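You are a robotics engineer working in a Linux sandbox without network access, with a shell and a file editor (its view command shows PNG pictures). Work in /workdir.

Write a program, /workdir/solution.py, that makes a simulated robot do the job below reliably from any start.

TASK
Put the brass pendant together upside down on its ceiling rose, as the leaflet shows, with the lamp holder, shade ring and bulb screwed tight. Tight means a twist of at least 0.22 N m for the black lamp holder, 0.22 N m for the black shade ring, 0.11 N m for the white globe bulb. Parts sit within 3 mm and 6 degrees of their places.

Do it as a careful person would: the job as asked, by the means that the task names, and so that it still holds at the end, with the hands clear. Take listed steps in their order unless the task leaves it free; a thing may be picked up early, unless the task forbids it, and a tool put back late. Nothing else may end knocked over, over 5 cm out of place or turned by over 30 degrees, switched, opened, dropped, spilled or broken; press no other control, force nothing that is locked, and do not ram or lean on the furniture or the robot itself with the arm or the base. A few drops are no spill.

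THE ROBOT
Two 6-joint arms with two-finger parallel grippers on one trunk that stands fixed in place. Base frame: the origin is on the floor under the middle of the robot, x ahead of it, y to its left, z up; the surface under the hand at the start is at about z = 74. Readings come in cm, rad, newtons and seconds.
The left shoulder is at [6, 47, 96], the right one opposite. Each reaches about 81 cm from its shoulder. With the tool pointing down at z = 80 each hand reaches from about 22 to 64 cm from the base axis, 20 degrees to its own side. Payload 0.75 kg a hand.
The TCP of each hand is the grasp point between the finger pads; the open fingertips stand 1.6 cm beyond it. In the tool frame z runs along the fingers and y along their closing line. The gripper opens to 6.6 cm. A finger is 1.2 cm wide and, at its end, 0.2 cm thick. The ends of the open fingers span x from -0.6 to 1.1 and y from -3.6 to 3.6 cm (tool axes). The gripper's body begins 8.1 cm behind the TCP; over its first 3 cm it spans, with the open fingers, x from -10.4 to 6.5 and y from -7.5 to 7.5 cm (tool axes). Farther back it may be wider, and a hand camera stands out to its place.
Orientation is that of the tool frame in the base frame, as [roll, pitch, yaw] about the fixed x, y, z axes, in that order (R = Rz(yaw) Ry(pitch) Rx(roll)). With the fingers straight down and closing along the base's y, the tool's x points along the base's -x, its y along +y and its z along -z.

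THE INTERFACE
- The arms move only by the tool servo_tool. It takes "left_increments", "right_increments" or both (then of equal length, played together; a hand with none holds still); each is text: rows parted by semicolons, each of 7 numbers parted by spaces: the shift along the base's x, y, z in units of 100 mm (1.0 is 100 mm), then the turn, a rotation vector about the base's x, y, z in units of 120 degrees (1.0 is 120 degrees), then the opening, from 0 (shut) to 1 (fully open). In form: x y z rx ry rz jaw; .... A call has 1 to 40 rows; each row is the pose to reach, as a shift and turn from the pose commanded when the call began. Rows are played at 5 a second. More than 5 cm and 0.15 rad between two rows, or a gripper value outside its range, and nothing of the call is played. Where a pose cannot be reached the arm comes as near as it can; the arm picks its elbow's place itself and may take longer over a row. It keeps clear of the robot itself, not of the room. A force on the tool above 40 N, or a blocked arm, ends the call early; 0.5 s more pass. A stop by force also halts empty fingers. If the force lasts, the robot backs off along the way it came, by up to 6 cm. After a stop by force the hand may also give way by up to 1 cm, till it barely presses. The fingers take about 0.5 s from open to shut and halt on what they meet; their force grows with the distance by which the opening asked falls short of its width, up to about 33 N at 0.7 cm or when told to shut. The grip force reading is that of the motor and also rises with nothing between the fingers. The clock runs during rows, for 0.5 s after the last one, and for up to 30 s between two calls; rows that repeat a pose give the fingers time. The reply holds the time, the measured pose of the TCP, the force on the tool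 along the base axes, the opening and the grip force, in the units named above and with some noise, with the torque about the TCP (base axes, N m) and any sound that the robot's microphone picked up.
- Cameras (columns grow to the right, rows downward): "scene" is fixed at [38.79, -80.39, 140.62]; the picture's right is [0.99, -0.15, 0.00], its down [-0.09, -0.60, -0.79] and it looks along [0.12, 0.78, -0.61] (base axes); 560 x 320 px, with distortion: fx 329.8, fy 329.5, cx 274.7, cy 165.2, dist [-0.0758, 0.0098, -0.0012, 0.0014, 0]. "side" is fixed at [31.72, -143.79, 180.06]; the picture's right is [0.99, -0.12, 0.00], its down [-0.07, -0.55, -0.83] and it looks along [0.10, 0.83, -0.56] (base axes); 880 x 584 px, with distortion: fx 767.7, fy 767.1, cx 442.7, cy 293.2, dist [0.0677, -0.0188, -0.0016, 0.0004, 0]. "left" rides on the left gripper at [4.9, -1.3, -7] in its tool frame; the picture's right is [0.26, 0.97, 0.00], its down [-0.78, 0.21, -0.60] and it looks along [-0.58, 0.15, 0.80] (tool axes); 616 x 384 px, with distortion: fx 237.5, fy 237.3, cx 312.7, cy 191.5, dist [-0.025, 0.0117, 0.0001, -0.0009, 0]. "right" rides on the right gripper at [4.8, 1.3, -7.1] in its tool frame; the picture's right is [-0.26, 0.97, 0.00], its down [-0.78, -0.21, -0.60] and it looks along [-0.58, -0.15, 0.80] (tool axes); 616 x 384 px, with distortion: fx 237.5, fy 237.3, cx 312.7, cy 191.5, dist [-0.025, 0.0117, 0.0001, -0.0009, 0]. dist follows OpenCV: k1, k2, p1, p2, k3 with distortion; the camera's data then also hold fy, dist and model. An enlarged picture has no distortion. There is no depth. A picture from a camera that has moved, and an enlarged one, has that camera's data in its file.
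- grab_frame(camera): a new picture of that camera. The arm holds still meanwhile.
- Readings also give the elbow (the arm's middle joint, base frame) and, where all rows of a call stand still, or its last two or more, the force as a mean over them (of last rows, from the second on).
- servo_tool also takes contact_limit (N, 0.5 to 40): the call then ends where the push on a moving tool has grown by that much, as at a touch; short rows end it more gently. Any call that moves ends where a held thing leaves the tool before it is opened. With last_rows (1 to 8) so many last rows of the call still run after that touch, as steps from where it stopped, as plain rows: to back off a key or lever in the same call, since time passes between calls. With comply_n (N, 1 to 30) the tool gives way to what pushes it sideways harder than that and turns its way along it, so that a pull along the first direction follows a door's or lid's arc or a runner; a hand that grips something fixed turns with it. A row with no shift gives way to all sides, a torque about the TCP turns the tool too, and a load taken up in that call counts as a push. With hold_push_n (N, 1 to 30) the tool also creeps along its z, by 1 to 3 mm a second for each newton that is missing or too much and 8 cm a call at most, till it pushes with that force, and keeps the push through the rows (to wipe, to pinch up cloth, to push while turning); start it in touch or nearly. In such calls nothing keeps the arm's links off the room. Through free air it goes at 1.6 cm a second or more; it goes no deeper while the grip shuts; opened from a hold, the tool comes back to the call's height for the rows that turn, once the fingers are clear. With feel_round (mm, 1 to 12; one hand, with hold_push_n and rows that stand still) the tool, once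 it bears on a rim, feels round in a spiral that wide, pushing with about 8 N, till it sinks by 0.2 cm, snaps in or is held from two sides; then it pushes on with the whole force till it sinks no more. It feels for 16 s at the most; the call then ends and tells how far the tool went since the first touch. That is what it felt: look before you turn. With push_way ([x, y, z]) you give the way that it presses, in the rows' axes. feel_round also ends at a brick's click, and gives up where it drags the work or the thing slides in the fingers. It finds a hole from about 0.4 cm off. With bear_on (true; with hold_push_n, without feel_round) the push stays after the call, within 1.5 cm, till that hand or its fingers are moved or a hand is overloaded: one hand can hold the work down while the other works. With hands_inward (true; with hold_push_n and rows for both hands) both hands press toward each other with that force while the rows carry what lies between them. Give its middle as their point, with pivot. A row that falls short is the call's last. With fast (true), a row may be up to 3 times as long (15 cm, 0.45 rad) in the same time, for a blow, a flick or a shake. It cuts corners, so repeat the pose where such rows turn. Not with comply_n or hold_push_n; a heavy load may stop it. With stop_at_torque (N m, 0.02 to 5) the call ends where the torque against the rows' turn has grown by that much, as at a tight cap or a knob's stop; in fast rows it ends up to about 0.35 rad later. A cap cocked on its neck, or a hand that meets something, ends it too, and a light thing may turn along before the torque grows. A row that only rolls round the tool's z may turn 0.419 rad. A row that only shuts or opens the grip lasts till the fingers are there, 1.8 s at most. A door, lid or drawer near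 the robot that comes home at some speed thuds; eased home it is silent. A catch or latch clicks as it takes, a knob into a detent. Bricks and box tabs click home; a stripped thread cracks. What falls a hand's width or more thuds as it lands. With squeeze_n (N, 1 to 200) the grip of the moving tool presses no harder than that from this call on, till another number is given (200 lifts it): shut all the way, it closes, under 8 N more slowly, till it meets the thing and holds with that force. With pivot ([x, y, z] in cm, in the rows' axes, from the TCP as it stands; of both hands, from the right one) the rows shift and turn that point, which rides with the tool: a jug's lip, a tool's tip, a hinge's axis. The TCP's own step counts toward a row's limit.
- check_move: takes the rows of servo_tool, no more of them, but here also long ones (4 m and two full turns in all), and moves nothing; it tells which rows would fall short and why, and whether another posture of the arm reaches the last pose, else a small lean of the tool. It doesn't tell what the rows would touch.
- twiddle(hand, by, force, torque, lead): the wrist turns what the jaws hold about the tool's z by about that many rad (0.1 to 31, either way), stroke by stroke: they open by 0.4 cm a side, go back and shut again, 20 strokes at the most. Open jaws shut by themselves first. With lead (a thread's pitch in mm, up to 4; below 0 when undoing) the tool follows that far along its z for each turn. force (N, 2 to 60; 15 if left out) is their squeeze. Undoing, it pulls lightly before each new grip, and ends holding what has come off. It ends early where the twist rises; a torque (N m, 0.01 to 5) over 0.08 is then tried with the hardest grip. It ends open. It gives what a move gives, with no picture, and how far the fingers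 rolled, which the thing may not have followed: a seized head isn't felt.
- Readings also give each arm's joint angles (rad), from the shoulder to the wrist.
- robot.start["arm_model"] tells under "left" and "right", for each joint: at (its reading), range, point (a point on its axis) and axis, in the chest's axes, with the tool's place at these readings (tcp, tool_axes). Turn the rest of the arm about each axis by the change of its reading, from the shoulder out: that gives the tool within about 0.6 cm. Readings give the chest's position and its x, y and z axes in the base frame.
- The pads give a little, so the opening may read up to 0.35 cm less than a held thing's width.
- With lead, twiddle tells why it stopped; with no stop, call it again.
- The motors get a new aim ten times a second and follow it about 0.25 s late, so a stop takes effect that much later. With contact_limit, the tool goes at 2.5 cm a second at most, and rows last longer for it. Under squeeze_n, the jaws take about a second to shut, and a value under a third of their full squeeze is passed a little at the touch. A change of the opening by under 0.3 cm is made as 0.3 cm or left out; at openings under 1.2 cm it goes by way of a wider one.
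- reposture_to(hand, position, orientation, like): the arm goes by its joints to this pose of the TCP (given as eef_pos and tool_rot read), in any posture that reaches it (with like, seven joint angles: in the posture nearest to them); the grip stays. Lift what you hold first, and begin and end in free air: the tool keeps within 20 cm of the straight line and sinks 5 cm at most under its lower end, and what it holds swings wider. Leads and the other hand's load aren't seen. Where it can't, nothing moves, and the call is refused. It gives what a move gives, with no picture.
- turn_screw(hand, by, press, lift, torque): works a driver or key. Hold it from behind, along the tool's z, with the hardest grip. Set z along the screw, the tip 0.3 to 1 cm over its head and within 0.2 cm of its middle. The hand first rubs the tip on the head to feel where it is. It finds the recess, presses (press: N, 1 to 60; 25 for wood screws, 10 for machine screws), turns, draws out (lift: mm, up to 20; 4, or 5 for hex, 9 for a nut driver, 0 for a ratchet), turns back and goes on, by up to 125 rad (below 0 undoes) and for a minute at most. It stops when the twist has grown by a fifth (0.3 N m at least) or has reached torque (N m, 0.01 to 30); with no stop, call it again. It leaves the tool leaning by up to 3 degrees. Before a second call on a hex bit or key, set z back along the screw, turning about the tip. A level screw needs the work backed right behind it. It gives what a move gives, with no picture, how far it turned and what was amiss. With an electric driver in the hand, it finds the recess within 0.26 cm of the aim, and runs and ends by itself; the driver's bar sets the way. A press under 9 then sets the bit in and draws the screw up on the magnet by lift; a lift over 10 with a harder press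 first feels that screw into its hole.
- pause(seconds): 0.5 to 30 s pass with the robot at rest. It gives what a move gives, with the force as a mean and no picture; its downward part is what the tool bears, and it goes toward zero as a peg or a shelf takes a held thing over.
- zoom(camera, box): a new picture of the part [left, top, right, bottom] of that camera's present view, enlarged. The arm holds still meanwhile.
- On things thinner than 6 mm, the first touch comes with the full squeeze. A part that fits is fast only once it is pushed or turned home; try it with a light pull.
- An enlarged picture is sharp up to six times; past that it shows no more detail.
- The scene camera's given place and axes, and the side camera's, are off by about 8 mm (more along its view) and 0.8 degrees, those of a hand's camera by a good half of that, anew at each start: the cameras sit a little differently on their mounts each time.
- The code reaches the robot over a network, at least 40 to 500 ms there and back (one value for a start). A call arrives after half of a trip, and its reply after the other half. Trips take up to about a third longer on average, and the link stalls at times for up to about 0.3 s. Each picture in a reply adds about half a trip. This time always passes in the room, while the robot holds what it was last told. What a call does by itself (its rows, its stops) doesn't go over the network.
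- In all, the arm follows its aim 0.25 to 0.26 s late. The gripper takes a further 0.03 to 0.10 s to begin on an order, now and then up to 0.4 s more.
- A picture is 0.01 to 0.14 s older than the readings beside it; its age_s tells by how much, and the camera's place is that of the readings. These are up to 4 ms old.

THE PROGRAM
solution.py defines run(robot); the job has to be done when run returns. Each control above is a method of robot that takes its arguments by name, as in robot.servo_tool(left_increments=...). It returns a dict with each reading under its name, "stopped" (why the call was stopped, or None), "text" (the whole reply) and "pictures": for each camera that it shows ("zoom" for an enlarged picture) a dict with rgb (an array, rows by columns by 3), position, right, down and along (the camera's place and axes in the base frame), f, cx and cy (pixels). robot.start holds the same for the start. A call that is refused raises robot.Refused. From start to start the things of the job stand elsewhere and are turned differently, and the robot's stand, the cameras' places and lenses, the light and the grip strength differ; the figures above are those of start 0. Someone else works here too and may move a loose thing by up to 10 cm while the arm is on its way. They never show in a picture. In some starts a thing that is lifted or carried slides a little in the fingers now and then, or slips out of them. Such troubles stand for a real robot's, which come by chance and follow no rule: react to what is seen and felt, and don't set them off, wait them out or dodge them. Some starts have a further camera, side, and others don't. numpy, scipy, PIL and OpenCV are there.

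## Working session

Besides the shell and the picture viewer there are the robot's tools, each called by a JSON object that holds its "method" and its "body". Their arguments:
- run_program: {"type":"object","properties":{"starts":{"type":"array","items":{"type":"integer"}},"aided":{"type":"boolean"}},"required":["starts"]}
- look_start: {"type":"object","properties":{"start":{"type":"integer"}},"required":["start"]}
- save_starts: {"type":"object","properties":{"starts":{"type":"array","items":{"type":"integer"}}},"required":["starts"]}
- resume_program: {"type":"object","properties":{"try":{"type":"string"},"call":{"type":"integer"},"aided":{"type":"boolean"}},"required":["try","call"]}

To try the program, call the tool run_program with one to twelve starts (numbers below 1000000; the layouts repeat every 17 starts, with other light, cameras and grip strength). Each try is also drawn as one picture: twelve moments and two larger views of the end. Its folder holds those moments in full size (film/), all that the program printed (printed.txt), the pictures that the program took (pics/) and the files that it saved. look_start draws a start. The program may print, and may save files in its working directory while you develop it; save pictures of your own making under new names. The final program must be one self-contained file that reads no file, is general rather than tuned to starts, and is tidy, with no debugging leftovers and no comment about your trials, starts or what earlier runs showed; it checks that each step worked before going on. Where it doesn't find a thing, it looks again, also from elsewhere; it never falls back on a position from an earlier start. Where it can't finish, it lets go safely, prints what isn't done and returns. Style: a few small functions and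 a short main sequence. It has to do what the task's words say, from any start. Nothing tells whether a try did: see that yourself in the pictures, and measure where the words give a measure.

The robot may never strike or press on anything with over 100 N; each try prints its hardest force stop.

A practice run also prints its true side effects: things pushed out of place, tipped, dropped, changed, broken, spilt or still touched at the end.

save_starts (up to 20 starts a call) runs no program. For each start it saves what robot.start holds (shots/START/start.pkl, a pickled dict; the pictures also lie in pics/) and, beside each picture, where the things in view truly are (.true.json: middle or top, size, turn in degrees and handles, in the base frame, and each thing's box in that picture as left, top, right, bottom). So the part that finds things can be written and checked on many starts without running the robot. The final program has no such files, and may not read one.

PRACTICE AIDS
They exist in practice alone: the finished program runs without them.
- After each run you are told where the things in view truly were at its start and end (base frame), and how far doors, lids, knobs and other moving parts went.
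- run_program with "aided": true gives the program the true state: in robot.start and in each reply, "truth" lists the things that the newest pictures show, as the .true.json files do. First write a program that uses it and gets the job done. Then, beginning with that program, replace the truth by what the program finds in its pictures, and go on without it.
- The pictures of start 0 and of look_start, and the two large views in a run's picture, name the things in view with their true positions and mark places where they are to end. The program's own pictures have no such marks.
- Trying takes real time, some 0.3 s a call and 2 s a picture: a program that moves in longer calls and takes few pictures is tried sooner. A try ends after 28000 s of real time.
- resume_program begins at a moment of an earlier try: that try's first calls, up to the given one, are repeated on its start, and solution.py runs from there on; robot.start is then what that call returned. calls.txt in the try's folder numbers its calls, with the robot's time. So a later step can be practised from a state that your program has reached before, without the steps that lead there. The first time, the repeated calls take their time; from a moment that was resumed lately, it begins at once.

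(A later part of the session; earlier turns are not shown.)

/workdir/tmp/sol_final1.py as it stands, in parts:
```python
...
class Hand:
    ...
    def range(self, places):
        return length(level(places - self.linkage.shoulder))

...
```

{"method": "run_program", "body": {"starts": [110,111,112,113,114,115,116,117,118,119,120,121]}}

```text
start 110: the program ran to its end; ended at 1129 s after 710 calls; force stops 0; side effects: none; picture: runs/038_start110/film.png
truly, at the start (base frame, cm): pendant ceiling rose middle [36.7, 0.0, 80.0], turned 6.0 degrees; small brass collar middle [33.0, 36.9, 74.8], turned 74.0 degrees; walnut sleeve middle [54.6, -0.9, 76.0], turned 50.0 degrees; wide brass boss middle [24.0, 19.8, 74.8], turned -117.0 degrees; brass dome shade middle [41.7, -35.9, 76.1], turned 92.0 degrees; red heat washer middle [26.1, -17.1, 74.4], turned 106.0 degrees; black lamp holder middle [36.6, 21.3, 76.3], turned 153.0 degrees; black shade ring middle [27.6, -34.9, 74.6], turned -113.0 degrees; white globe bulb middle [57.7, 17.8, 76.0], turned 177.0 degrees; bulb block middle [50.3, 28.9, 75.0], turned -117.0 degrees; pendant leaflet middle [70.0, 4.9, 87.3], turned -89.0 degrees
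truly, at the end (base frame, cm): pendant ceiling rose middle [41.5, -10.1, 80.0], turned 2.0 degrees; small brass collar middle [41.6, -10.2, 78.6], turned -100.0 degrees; walnut sleeve middle [41.6, -10.1, 81.4], turned 64.0 degrees; wide brass boss middle [41.5, -10.1, 84.2], turned -55.0 degrees; brass dome shade middle [41.4, -10.1, 88.3], turned 146.0 degrees; red heat washer middle [41.5, -10.2, 86.9], turned 54.0 degrees; black lamp holder middle [41.5, -10.1, 87.3], turned -88.0 degrees; black shade ring middle [41.5, -10.1, 87.9], turned 104.0 degrees; white globe bulb middle [41.5, -10.1, 91.4], turned -170.0 degrees; bulb block middle [50.3, 28.9, 75.0], turned -117.0 degrees
Setback: the sleeve has been moved
The pendant is built and screwed tight.

start 111: the program ran to its end; ended at 1341 s after 758 calls; force stops 0; side effects: none; picture: runs/038_start111/film.png
truly, at the start (base frame, cm): pendant ceiling rose middle [48.8, -7.2, 80.0], turned -170.0 degrees; small brass collar middle [30.7, 4.7, 74.8], turned 144.0 degrees; walnut sleeve middle [52.2, 9.0, 76.0], turned 69.0 degrees; wide brass boss middle [52.9, 19.4, 74.8], turned 136.0 degrees; brass dome shade middle [50.1, -31.0, 76.1], turned 162.0 degrees; red heat washer middle [32.9, -6.3, 74.4], turned 73.0 degrees; black lamp holder middle [58.8, 32.7, 76.3], turned 62.0 degrees; black shade ring middle [34.0, -25.1, 74.6], turned -177.0 degrees; white globe bulb middle [33.6, 19.3, 76.0], turned -24.0 degrees; bulb block middle [47.0, 31.0, 75.0], turned -90.0 degrees
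truly, at the end (base frame, cm): pendant ceiling rose middle [43.1, -12.0, 80.0], turned -176.0 degrees; small brass collar middle [43.1, -12.1, 78.6], turned 118.0 degrees; walnut sleeve middle [43.1, -12.0, 81.4], turned 104.0 degrees; wide brass boss middle [43.1, -12.0, 84.2], turned 34.0 degrees; brass dome shade middle [43.2, -12.0, 88.3], turned 141.0 degrees; red heat washer middle [43.0, -12.1, 86.9], turned 64.0 degrees; black lamp holder middle [43.1, -12.0, 87.3], turned -13.0 degrees; black shade ring middle [43.1, -12.0, 87.9], turned 128.0 degrees; white globe bulb middle [43.1, -12.0, 91.4], turned 63.0 degrees; bulb block middle [47.0, 31.0, 75.0], turned -90.0 degrees
Setback: the washer has been moved
The pendant is built and screwed tight.

start 112: the program ran to its end; ended at 1015 s after 687 calls; force stops 0; side effects: none; picture: runs/038_start112/film.png
truly, at the start (base frame, cm): pendant ceiling rose middle [51.5, -1.8, 80.0], turned -76.0 degrees; small brass collar middle [53.7, 34.6, 74.8], turned -80.0 degrees; walnut sleeve middle [31.3, -8.2, 76.0], turned 168.0 degrees; wide brass boss middle [55.8, 15.9, 74.8], turned -137.0 degrees; brass dome shade middle [52.4, -25.8, 76.1], turned 109.0 degrees; red heat washer middle [34.8, -24.9, 74.4], turned -93.0 degrees; black lamp holder middle [34.1, 9.8, 76.3], turned -123.0 degrees; black shade ring middle [36.2, -32.7, 74.6], turned -97.0 degrees; white globe bulb middle [35.2, 19.8, 76.0], turned 40.0 degrees; bulb block middle [52.0, 26.0, 75.0], turned -90.0 degrees
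truly, at the end (base frame, cm): pendant ceiling rose middle [36.2, -7.2, 80.0], turned -76.0 degrees; small brass collar middle [36.2, -7.2, 78.6], turned -21.0 degrees; walnut sleeve middle [36.2, -7.3, 81.4], turned 139.0 degrees; wide brass boss middle [36.2, -7.3, 84.2], turned -153.0 degrees; brass dome shade middle [36.1, -7.2, 88.3], turned 118.0 degrees; red heat washer middle [36.1, -7.2, 86.9], turned -72.0 degrees; black lamp holder middle [36.2, -7.2, 87.3], turned -156.0 degrees; black shade ring middle [36.2, -7.2, 87.9], turned -106.0 degrees; white globe bulb middle [36.2, -7.2, 91.4], turned 140.0 degrees; bulb block middle [52.0, 26.0, 75.0], turned -90.0 degrees
The pendant is built and screwed tight.

start 113: the program ran to its end; ended at 1322 s after 762 calls; force stops 0; side effects: none; picture: runs/038_start113/film.png
truly, at the start (base frame, cm): pendant ceiling rose middle [43.5, 0.7, 80.0], turned -87.0 degrees; small brass collar middle [59.2, 10.9, 74.8], turned -119.0 degrees; walnut sleeve middle [65.3, 31.5, 76.0], turned 139.0 degrees; wide brass boss middle [26.9, 27.3, 74.8], turned 102.0 degrees; brass dome shade middle [49.3, -39.1, 76.1], turned 23.0 degrees; red heat washer middle [47.7, -15.4, 74.4], turned -65.0 degrees; black lamp holder middle [50.7, 16.5, 76.3], turned -133.0 degrees; black shade ring middle [33.7, -22.7, 74.6], turned -117.0 degrees; white globe bulb middle [60.5, 23.7, 76.0], turned 51.0 degrees; bulb block middle [47.0, 31.0, 75.0], turned -90.0 degrees
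truly, at the end (base frame, cm): pendant ceiling rose middle [31.7, -2.3, 80.0], turned -92.0 degrees; small brass collar middle [31.7, -2.3, 78.6], turned -120.0 degrees; walnut sleeve middle [31.7, -2.3, 81.4], turned 92.0 degrees; wide brass boss middle [31.7, -2.3, 84.2], turned -139.0 degrees; brass dome shade middle [31.8, -2.4, 88.3], turned 35.0 degrees; red heat washer middle [31.8, -2.4, 86.9], turned 2.0 degrees; black lamp holder middle [31.7, -2.3, 87.3], turned -18.0 degrees; black shade ring middle [31.7, -2.3, 87.9], turned 126.0 degrees; white globe bulb middle [31.7, -2.3, 91.4], turned 73.0 degrees; bulb block middle [47.0, 31.0, 75.0], turned -90.0 degrees
Setback: the holder slipped out of the fingers
The pendant is built and screwed tight.

start 114: the program ran to its end; ended at 1048 s after 669 calls; force stops 0; side effects: none; picture: runs/038_start114/film.png
truly, at the start (base frame, cm): pendant ceiling rose middle [39.0, -4.7, 80.0], turned 171.0 degrees; small brass collar middle [28.6, 27.0, 74.8], turned 157.0 degrees; walnut sleeve middle [48.7, 34.6, 76.0], turned 56.0 degrees; wide brass boss middle [50.8, 24.5, 74.8], turned -70.0 degrees; brass dome shade middle [32.4, -41.9, 76.1], turned -102.0 degrees; red heat washer middle [24.4, -23.7, 74.4], turned -82.0 degrees; black lamp holder middle [38.1, 12.1, 76.3], turned 4.0 degrees; black shade ring middle [48.6, -25.2, 74.6], turned 145.0 degrees; white globe bulb middle [22.0, 12.9, 76.0], turned 158.0 degrees; bulb block middle [42.0, 26.0, 75.0], turned -90.0 degrees; pendant leaflet middle [67.4, 2.9, 87.3], turned -87.0 degrees
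truly, at the end (base frame, cm): pendant ceiling rose middle [32.4, -4.7, 80.0], turned 167.0 degrees; small brass collar middle [32.5, -4.7, 78.6], turned -20.0 degrees; walnut sleeve middle [32.4, -4.7, 81.4], turned -152.0 degrees; wide brass boss middle [32.4, -4.7, 84.2], turned -127.0 degrees; brass dome shade middle [32.5, -4.8, 88.3], turned -17.0 degrees; red heat washer middle [32.5, -4.8, 86.9], turned -70.0 degrees; black lamp holder middle [32.4, -4.7, 87.3], turned -26.0 degrees; black shade ring middle [32.4, -4.7, 87.9], turned 83.0 degrees; white globe bulb middle [32.4, -4.7, 91.4], turned 29.0 degrees; bulb block middle [42.0, 26.0, 75.0], turned -90.0 degrees
Setback: the rose is not where it was
The pendant is built and screwed tight.

start 115: the program ran to its end; ended at 1311 s after 790 calls; force stops 0; side effects: none; picture: runs/038_start115/film.png
truly, at the start (base frame, cm): pendant ceiling rose middle [39.2, -18.1, 80.0], turned 2.0 degrees; small brass collar middle [51.3, 0.9, 74.8], turned -25.0 degrees; walnut sleeve middle [58.7, 16.9, 76.0], turned 125.0 degrees; wide brass boss middle [33.8, 10.0, 74.8], turned 21.0 degrees; brass dome shade middle [47.4, -43.8, 76.1], turned 109.0 degrees; red heat washer middle [31.4, -34.1, 74.4], turned -79.0 degrees; black lamp holder middle [39.6, -1.4, 76.3], turned -83.0 degrees; black shade ring middle [26.0, -44.0, 74.6], turned -107.0 degrees; white globe bulb middle [49.6, 25.2, 76.0], turned 108.0 degrees; bulb block middle [47.0, 16.0, 75.0], turned -90.0 degrees; pendant leaflet middle [73.3, -24.6, 87.3], turned -96.0 degrees
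truly, at the end (base frame, cm): pendant ceiling rose middle [39.2, -18.0, 80.0], turned 0.0 degrees; small brass collar middle [39.1, -18.0, 78.6], turned -70.0 degrees; walnut sleeve middle [39.2, -18.0, 81.4], turned 45.0 degrees; wide brass boss middle [39.1, -18.0, 84.2], turned -11.0 degrees; brass dome shade middle [39.3, -17.9, 88.3], turned 113.0 degrees; red heat washer middle [39.3, -18.0, 86.9], turned -28.0 degrees; black lamp holder middle [39.2, -18.0, 87.3], turned -139.0 degrees; black shade ring middle [39.2, -18.0, 87.9], turned -144.0 degrees; white globe bulb middle [39.2, -18.0, 91.4], turned 59.0 degrees
Setback: the collar has been moved
Setback: the shade is not where it should be
Setback: the shade slipped out of the fingers
The pendant is built and screwed tight.

start 116: the program ran to its end; ended at 912 s after 645 calls; force stops 0; side effects: none; picture: runs/038_start116/film.png
truly, at the start (base frame, cm): pendant ceiling rose middle [51.6, -1.8, 80.0], turned -90.0 degrees; small brass collar middle [36.4, 22.6, 74.8], turned 45.0 degrees; walnut sleeve middle [36.7, 5.7, 76.0], turned 66.0 degrees; wide brass boss middle [54.9, 43.0, 74.8], turned 58.0 degrees; brass dome shade middle [55.6, -27.5, 76.1], turned 167.0 degrees; red heat washer middle [38.3, -19.8, 74.4], turned -88.0 degrees; black lamp holder middle [43.9, 25.2, 76.3], turned -164.0 degrees; black shade ring middle [35.0, -28.6, 74.6], turned -112.0 degrees; white globe bulb middle [32.9, 11.8, 76.0], turned -179.0 degrees; bulb block middle [52.0, 31.0, 75.0], turned -90.0 degrees
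truly, at the end (base frame, cm): pendant ceiling rose middle [34.6, -6.2, 80.0], turned -99.0 degrees; small brass collar middle [34.6, -6.2, 78.6], turned 9.0 degrees; walnut sleeve middle [34.6, -6.2, 81.4], turned 167.0 degrees; wide brass boss middle [34.5, -6.2, 84.2], turned -4.0 degrees; brass dome shade middle [34.5, -6.3, 88.3], turned -166.0 degrees; red heat washer middle [34.6, -6.3, 86.9], turned -60.0 degrees; black lamp holder middle [34.6, -6.2, 87.3], turned -57.0 degrees; black shade ring middle [34.6, -6.2, 87.9], turned -130.0 degrees; white globe bulb middle [34.6, -6.2, 91.4], turned 99.0 degrees; bulb block middle [52.0, 31.0, 75.0], turned -90.0 degrees
The pendant is built and screwed tight.

start 117: the program ran to its end; ended at 1373 s after 781 calls; force stops 0; side effects: none; picture: runs/038_start117/film.png
truly, at the start (base frame, cm): pendant ceiling rose middle [37.8, -2.5, 80.0], turned 3.0 degrees; small brass collar middle [21.1, 13.6, 74.8], turned 34.0 degrees; walnut sleeve middle [54.9, 6.9, 76.0], turned -177.0 degrees; wide brass boss middle [29.1, 33.7, 74.8], turned -126.0 degrees; brass dome shade middle [44.7, -34.0, 76.1], turned -122.0 degrees; red heat washer middle [27.6, -28.9, 74.4], turned -112.0 degrees; black lamp holder middle [50.7, 31.2, 76.3], turned -159.0 degrees; black shade ring middle [25.4, -39.3, 74.6], turned -83.0 degrees; white globe bulb middle [52.6, -6.3, 76.0], turned 167.0 degrees; bulb block middle [42.0, 26.0, 75.0], turned -90.0 degrees
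truly, at the end (base frame, cm): pendant ceiling rose middle [35.5, -5.6, 80.0], turned 1.0 degrees; small brass collar middle [35.4, -5.6, 78.6], turned 140.0 degrees; walnut sleeve middle [35.4, -5.6, 81.4], turned 150.0 degrees; wide brass boss middle [35.5, -5.7, 84.2], turned -38.0 degrees; brass dome shade middle [35.4, -5.6, 88.3], turned -136.0 degrees; red heat washer middle [35.4, -5.6, 86.9], turned -113.0 degrees; black lamp holder middle [35.5, -5.6, 87.3], turned 139.0 degrees; black shade ring middle [35.5, -5.6, 87.9], turned -169.0 degrees; white globe bulb middle [35.5, -5.6, 91.4], turned -108.0 degrees; bulb block middle [42.0, 26.0, 75.0], turned -90.0 degrees
Setback: the fingers do not hold the boss
Setback: the ring does not come tight
The pendant is built and screwed tight.

start 118: the program ran to its end; ended at 1142 s after 752 calls; force stops 0; side effects: none; picture: runs/038_start118/film.png
truly, at the start (base frame, cm): pendant ceiling rose middle [51.8, -3.3, 80.0], turned -87.0 degrees; small brass collar middle [44.9, 13.9, 74.8], turned -7.0 degrees; walnut sleeve middle [43.7, 33.2, 76.0], turned 24.0 degrees; wide brass boss middle [35.3, 8.3, 74.8], turned 144.0 degrees; brass dome shade middle [54.6, -23.4, 76.1], turned -90.0 degrees; red heat washer middle [32.1, -11.3, 74.4], turned -128.0 degrees; black lamp holder middle [52.1, 13.4, 76.3], turned -17.0 degrees; black shade ring middle [32.8, -28.6, 74.6], turned -64.0 degrees; white globe bulb middle [63.6, 23.2, 76.0], turned 42.0 degrees; bulb block middle [52.0, 26.0, 75.0], turned -90.0 degrees; pendant leaflet middle [76.5, -6.7, 87.3], turned -87.0 degrees
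truly, at the end (base frame, cm): pendant ceiling rose middle [35.2, -5.0, 80.0], turned -89.0 degrees; small brass collar middle [35.1, -5.0, 78.6], turned -32.0 degrees; walnut sleeve middle [35.2, -5.0, 81.4], turned -16.0 degrees; wide brass boss middle [35.2, -5.1, 84.2], turned 127.0 degrees; brass dome shade middle [35.1, -5.0, 88.3], turned -70.0 degrees; red heat washer middle [35.2, -5.1, 86.9], turned -139.0 degrees; black lamp holder middle [35.2, -5.0, 87.3], turned -122.0 degrees; black shade ring middle [35.2, -5.0, 87.9], turned -106.0 degrees; white globe bulb middle [35.2, -5.0, 91.4], turned 118.0 degrees; bulb block middle [52.0, 26.0, 75.0], turned -90.0 degrees
Setback: the washer has been moved
The pendant is built and screwed tight.

start 119: the program ran to its end; ended at 1042 s after 677 calls; force stops 0; side effects: none; picture: runs/038_start119/film.png
truly, at the start (base frame, cm): pendant ceiling rose middle [49.1, -4.7, 80.0], turned -102.0 degrees; small brass collar middle [43.0, 29.5, 74.8], turned -169.0 degrees; walnut sleeve middle [53.5, 38.1, 76.0], turned 104.0 degrees; wide brass boss middle [30.4, 1.9, 74.8], turned -114.0 degrees; brass dome shade middle [54.3, -35.0, 76.1], turned -168.0 degrees; red heat washer middle [33.2, -22.5, 74.4], turned -59.0 degrees; black lamp holder middle [45.4, 12.5, 76.3], turned -36.0 degrees; black shade ring middle [35.1, -31.6, 74.6], turned -104.0 degrees; white globe bulb middle [36.1, 19.0, 76.0], turned 86.0 degrees; bulb block middle [52.0, 26.0, 75.0], turned -90.0 degrees
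truly, at the end (base frame, cm): pendant ceiling rose middle [42.0, -12.0, 80.0], turned -107.0 degrees; small brass collar middle [42.0, -11.9, 78.6], turned -136.0 degrees; walnut sleeve middle [42.0, -12.0, 81.4], turned -49.0 degrees; wide brass boss middle [41.9, -12.0, 84.2], turned 168.0 degrees; brass dome shade middle [41.9, -12.0, 88.3], turned -159.0 degrees; red heat washer middle [41.9, -12.0, 86.9], turned -58.0 degrees; black lamp holder middle [42.0, -12.0, 87.3], turned -41.0 degrees; black shade ring middle [42.0, -12.0, 87.9], turned -137.0 degrees; white globe bulb middle [42.0, -12.0, 91.4], turned -167.0 degrees; bulb block middle [52.0, 26.0, 75.0], turned -90.0 degrees
The pendant is built and screwed tight.

start 120: the program ran to its end; ended at 1017 s after 652 calls; force stops 0; side effects: none; picture: runs/038_start120/film.png
truly, at the start (base frame, cm): pendant ceiling rose middle [40.5, -13.4, 80.0], turned -124.0 degrees; small brass collar middle [40.0, 24.6, 74.8], turned 105.0 degrees; walnut sleeve middle [40.9, 7.5, 76.0], turned 5.0 degrees; wide brass boss middle [27.0, 12.5, 74.8], turned -171.0 degrees; brass dome shade middle [53.4, -41.9, 76.1], turned -107.0 degrees; red heat washer middle [36.7, -34.2, 74.4], turned 60.0 degrees; black lamp holder middle [38.6, 15.3, 76.3], turned -44.0 degrees; black shade ring middle [34.6, -45.1, 74.6], turned 94.0 degrees; white globe bulb middle [58.3, 30.0, 76.0], turned 61.0 degrees; bulb block middle [54.2, 22.7, 75.0], turned -73.0 degrees; pendant leaflet middle [69.0, -4.6, 87.3], turned -89.0 degrees
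truly, at the end (base frame, cm): pendant ceiling rose middle [40.5, -13.7, 80.0], turned -125.0 degrees; small brass collar middle [40.5, -13.7, 78.6], turned -169.0 degrees; walnut sleeve middle [40.5, -13.7, 81.4], turned 5.0 degrees; wide brass boss middle [40.5, -13.7, 84.2], turned 153.0 degrees; brass dome shade middle [40.4, -13.6, 88.3], turned -78.0 degrees; red heat washer middle [40.5, -13.7, 86.9], turned 77.0 degrees; black lamp holder middle [40.5, -13.7, 87.3], turned -97.0 degrees; black shade ring middle [40.5, -13.7, 87.9], turned 125.0 degrees; white globe bulb middle [40.5, -13.7, 91.4], turned -179.0 degrees; bulb block middle [54.2, 22.7, 75.0], turned -73.0 degrees
The pendant is built and screwed tight.

start 121: the program ran to its end; ended at 1157 s after 709 calls; force stops 0; side effects: none; picture: runs/038_start121/film.png
truly, at the start (base frame, cm): pendant ceiling rose middle [50.2, -21.5, 80.0], turned -178.0 degrees; small brass collar middle [41.4, -1.9, 74.8], turned -153.0 degrees; walnut sleeve middle [61.2, 15.7, 76.0], turned 124.0 degrees; wide brass boss middle [61.8, 0.6, 74.8], turned -96.0 degrees; brass dome shade middle [51.1, -49.3, 76.1], turned 81.0 degrees; red heat washer middle [34.5, -31.7, 74.4], turned -105.0 degrees; black lamp holder middle [34.1, -16.6, 76.3], turned -78.0 degrees; black shade ring middle [36.4, -46.8, 74.6], turned -70.0 degrees; white globe bulb middle [38.9, 20.6, 76.0], turned 85.0 degrees; bulb block middle [52.0, 16.0, 75.0], turned -90.0 degrees
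truly, at the end (base frame, cm): pendant ceiling rose middle [50.2, -21.5, 80.0], turned -179.0 degrees; small brass collar middle [50.1, -21.5, 78.6], turned 177.0 degrees; walnut sleeve middle [50.2, -21.5, 81.4], turned 61.0 degrees; wide brass boss middle [50.1, -21.5, 84.2], turned 141.0 degrees; brass dome shade middle [50.1, -21.4, 88.3], turned 144.0 degrees; red heat washer middle [50.1, -21.4, 86.9], turned -56.0 degrees; black lamp holder middle [50.2, -21.5, 87.3], turned -126.0 degrees; black shade ring middle [50.2, -21.5, 87.9], turned -115.0 degrees; white globe bulb middle [50.2, -21.5, 91.4], turned 128.0 degrees
The pendant is built and screwed tight.
```

```bash
cd /workdir; ls runs/038_start117 runs/038_start117/film; cat runs/038_start117/printed.txt; ls runs/038_start117/pics/*.png | sed 's/.*\///; s/.png//' | awk -F_ '{printf "%s%s ", $1, substr($2,1,1)}' | fold -w 200
```

```text
runs/038_start117:
calls.txt
film
film.png
pics
printed.txt
solution.py

runs/038_start117/film:
00_0s.png
01_41s.png
02_84s.png
03_153s.png
04_221s.png
05_304s.png
06_481s.png
07_663s.png
08_861s.png
09_1008s.png
10_1180s.png
11_1373s.png
Setback: the fingers do not hold the boss
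Setback: the ring does not come tight
The pendant is built and screwed tight.
000l 000r 000s 000s 003l 006l 009l 011l 015l 019l 021l 024l 027l 029l 032l 034r 037r 039r 042r 046r 050r 052r 055r 057r 060r 063r 064z 066z 070r 071z 086z 092l 093z 106z 112z 113z 114z 135z 140l 141z 
155z 160z 161z 162z 182z 185l 186z 205l 207l 209l 211l 215l 217l 219l 221l 223l 226l 228l 230r 232r 234r 237r 240r 242r 244r 246r 249r 251r 253r 257l 258z 269z 275z 276z 277z 297z 300l 301z 313z 317z 
318z 319z 341z 346z 359z 367z 376z 384z 392z 402z 410z 425z 428r 429z 441z 445z 446z 464z 469z 472r 473z 484z 488z 489z 490z 510z 513r 514z 524z 529z 530z 531z 557z 560z 570z 579z 586z 595z 604z 631l 
633l 635l 637l 639l 641l 643l 645l 647l 649l 651l 653r 655r 657r 660r 662r 664r 666r 668r 670r 672r 674r 678z 689z 697z 712z 718r 719z 730z 736z 737z 738z 756z 761z 764z 774z 781z 792z 802z 811z 835z 
```

View /workdir/runs/038_start115/film.png

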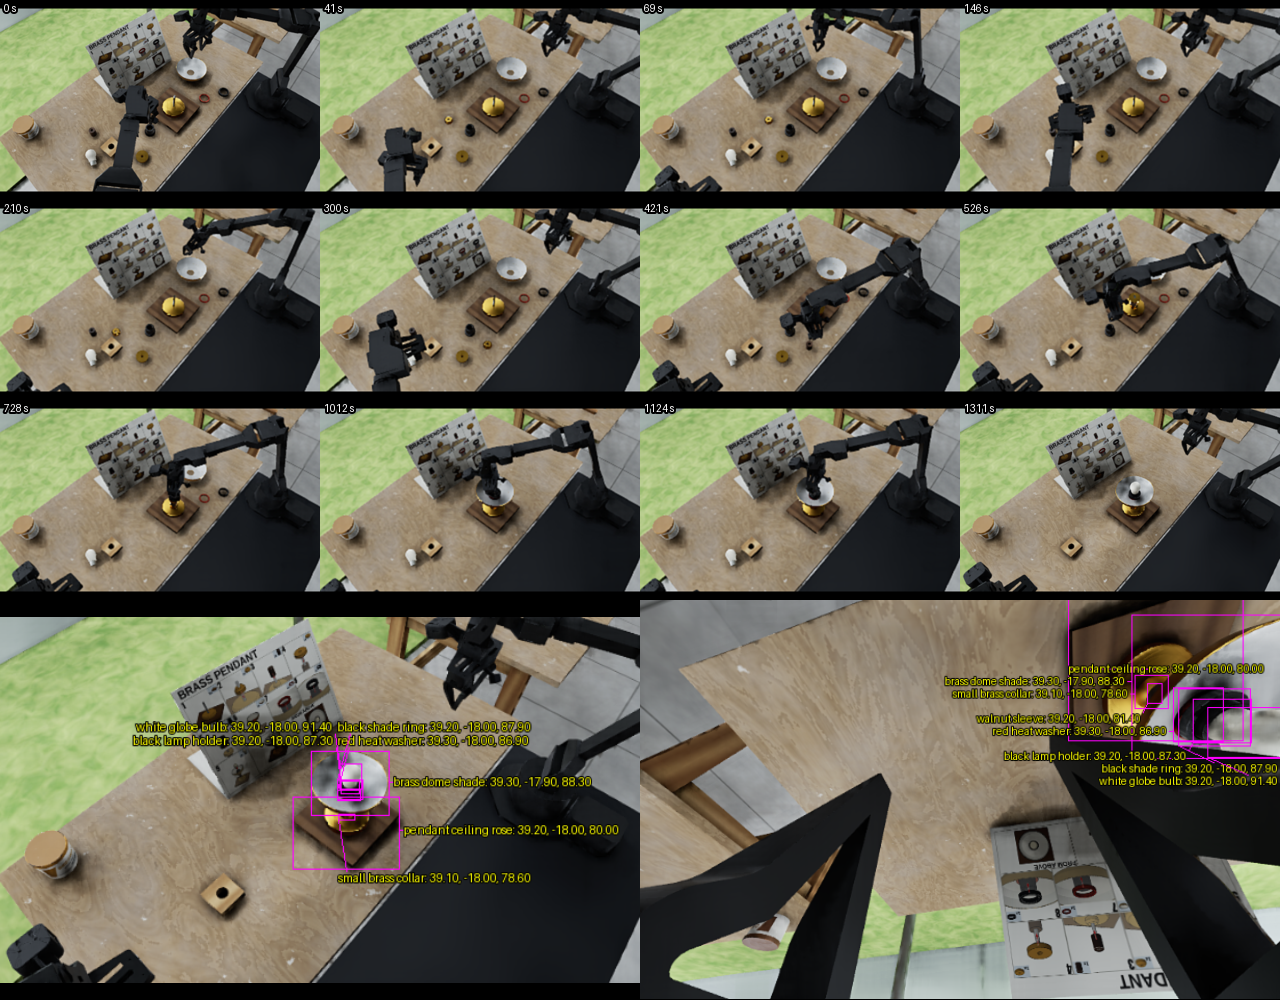

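```bash
cd /workdir && cat > tmp/chk.py <<'E'
import sys,glob,os,re,cv2,numpy as np
def files(run):
    fs=sorted(glob.glob(f'/workdir/runs/{run}/pics/*.png'),key=lambda f:int(os.path.basename(f).split('_')[0])); return fs,''.join(os.path.basename(f).split('_')[1][0] for f in fs)
def tile(f,w=308):
    im=cv2.imread(f); im=(255*(im/255)**.75).astype(np.uint8); im=cv2.resize(im,(w,w*384//616),interpolation=cv2.INTER_AREA)
    cv2.putText(im,re.search(r'start(\d+)',f)[1]+':'+os.path.basename(f)[:5],(3,16),0,.5,(0,255,255),1,cv2.LINE_AA); return im
def grid(T,c): T=T+[0*T[0]]*(-len(T)%c); return np.vstack([np.hstack(T[i:i+c]) for i in range(0,len(T),c)])
if __name__=='__main__':
    T=[]
    for run,k in eval(sys.argv[1]):
        fs,s=files(run); m=list(re.finditer('l{11}r{11}',s))[k]
        T+=[tile(f) for f in fs[m.start()-3:m.start()]+fs[m.end():m.end()+2]]
    cv2.imwrite('/workdir/tmp/m.png',grid(T,5))
E
python3 tmp/chk.py "[('038_start117',1),('038_start117',2),('038_start115',2),('038_start113',1)]"
```

```text
(no output)
```

View /workdir/tmp/m.png

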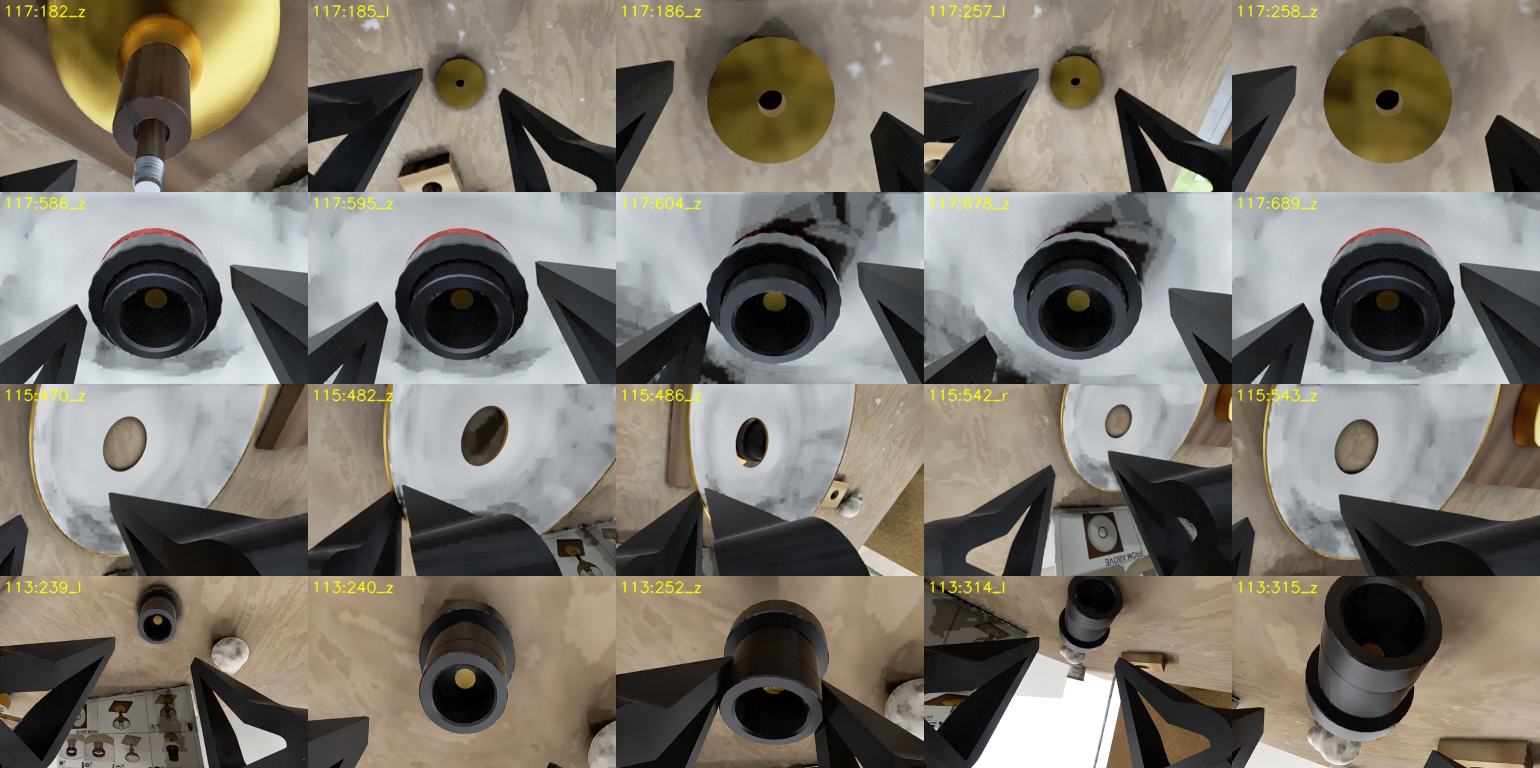

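```bash
cd /workdir && python3 - <<'E'
import sys; sys.path.insert(0,'tmp')
from chk import *
T=[];U=[]
for n in range(110,122):
    fs,s=files(f'038_start{n}'); T.append(tile(fs[-1],256))
    im=cv2.imread(sorted(glob.glob(f'runs/038_start{n}/film/*.png'))[-1]); U.append(cv2.resize(im,T[0].shape[1::-1],interpolation=cv2.INTER_AREA))
cv2.imwrite('tmp/m.png',grid(T[:6]+U[:6]+T[6:]+U[6:],6))
E
cmp solution.py runs/038_start121/solution.py && echo same
```

```text
same
```

View /workdir/tmp/m.png

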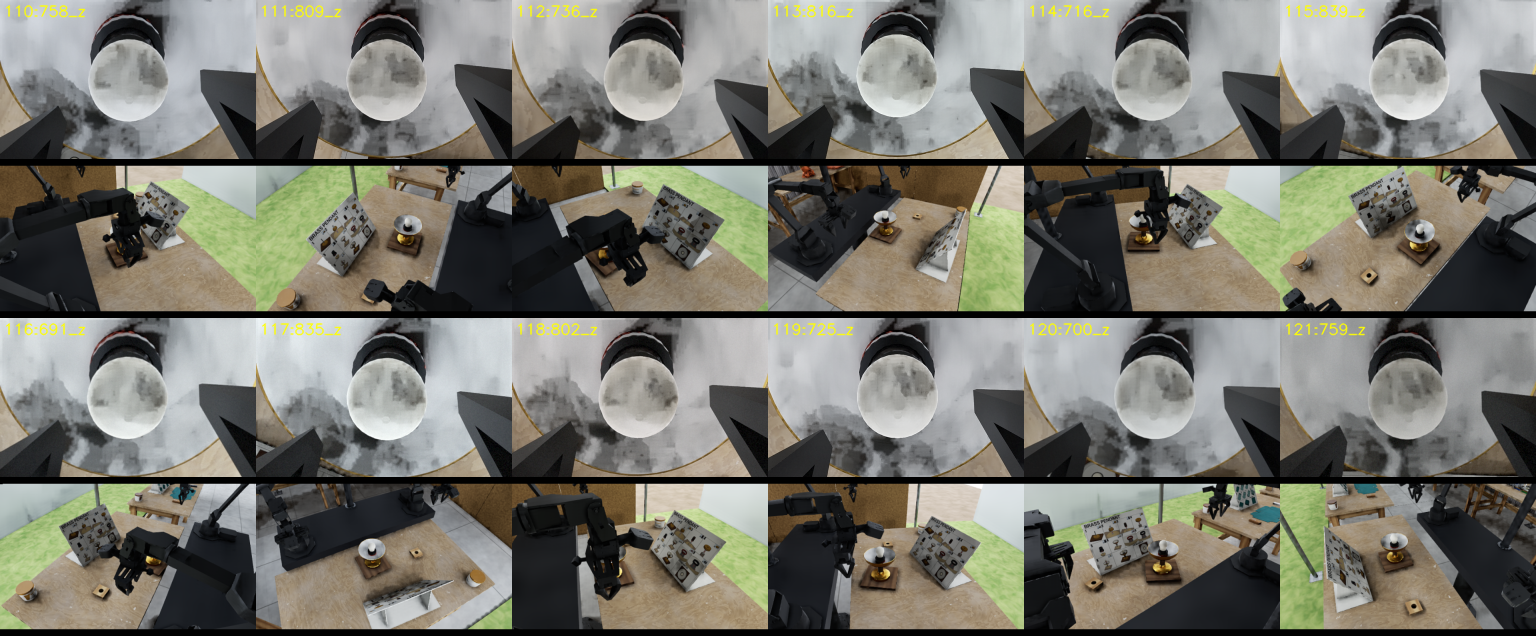

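```bash
cd /workdir && cmp solution.py tmp/sol_final1.py && echo same && python3 -m py_compile solution.py && wc -l solution.py && grep -nE "open\(|pickle|truth|imwrite|np\.save|np\.load" solution.py; ls -dt */ | head; ls -d */038* 2>/dev/null | head -20
```

```text
same
1771 solution.py
__pycache__/
tmp/
runs/
tools/
exp/
src/
shots/
pics/
start0/
runs/038_start110
runs/038_start111
runs/038_start112
runs/038_start113
runs/038_start114
runs/038_start115
runs/038_start116
runs/038_start117
runs/038_start118
runs/038_start119
runs/038_start120
runs/038_start121
```

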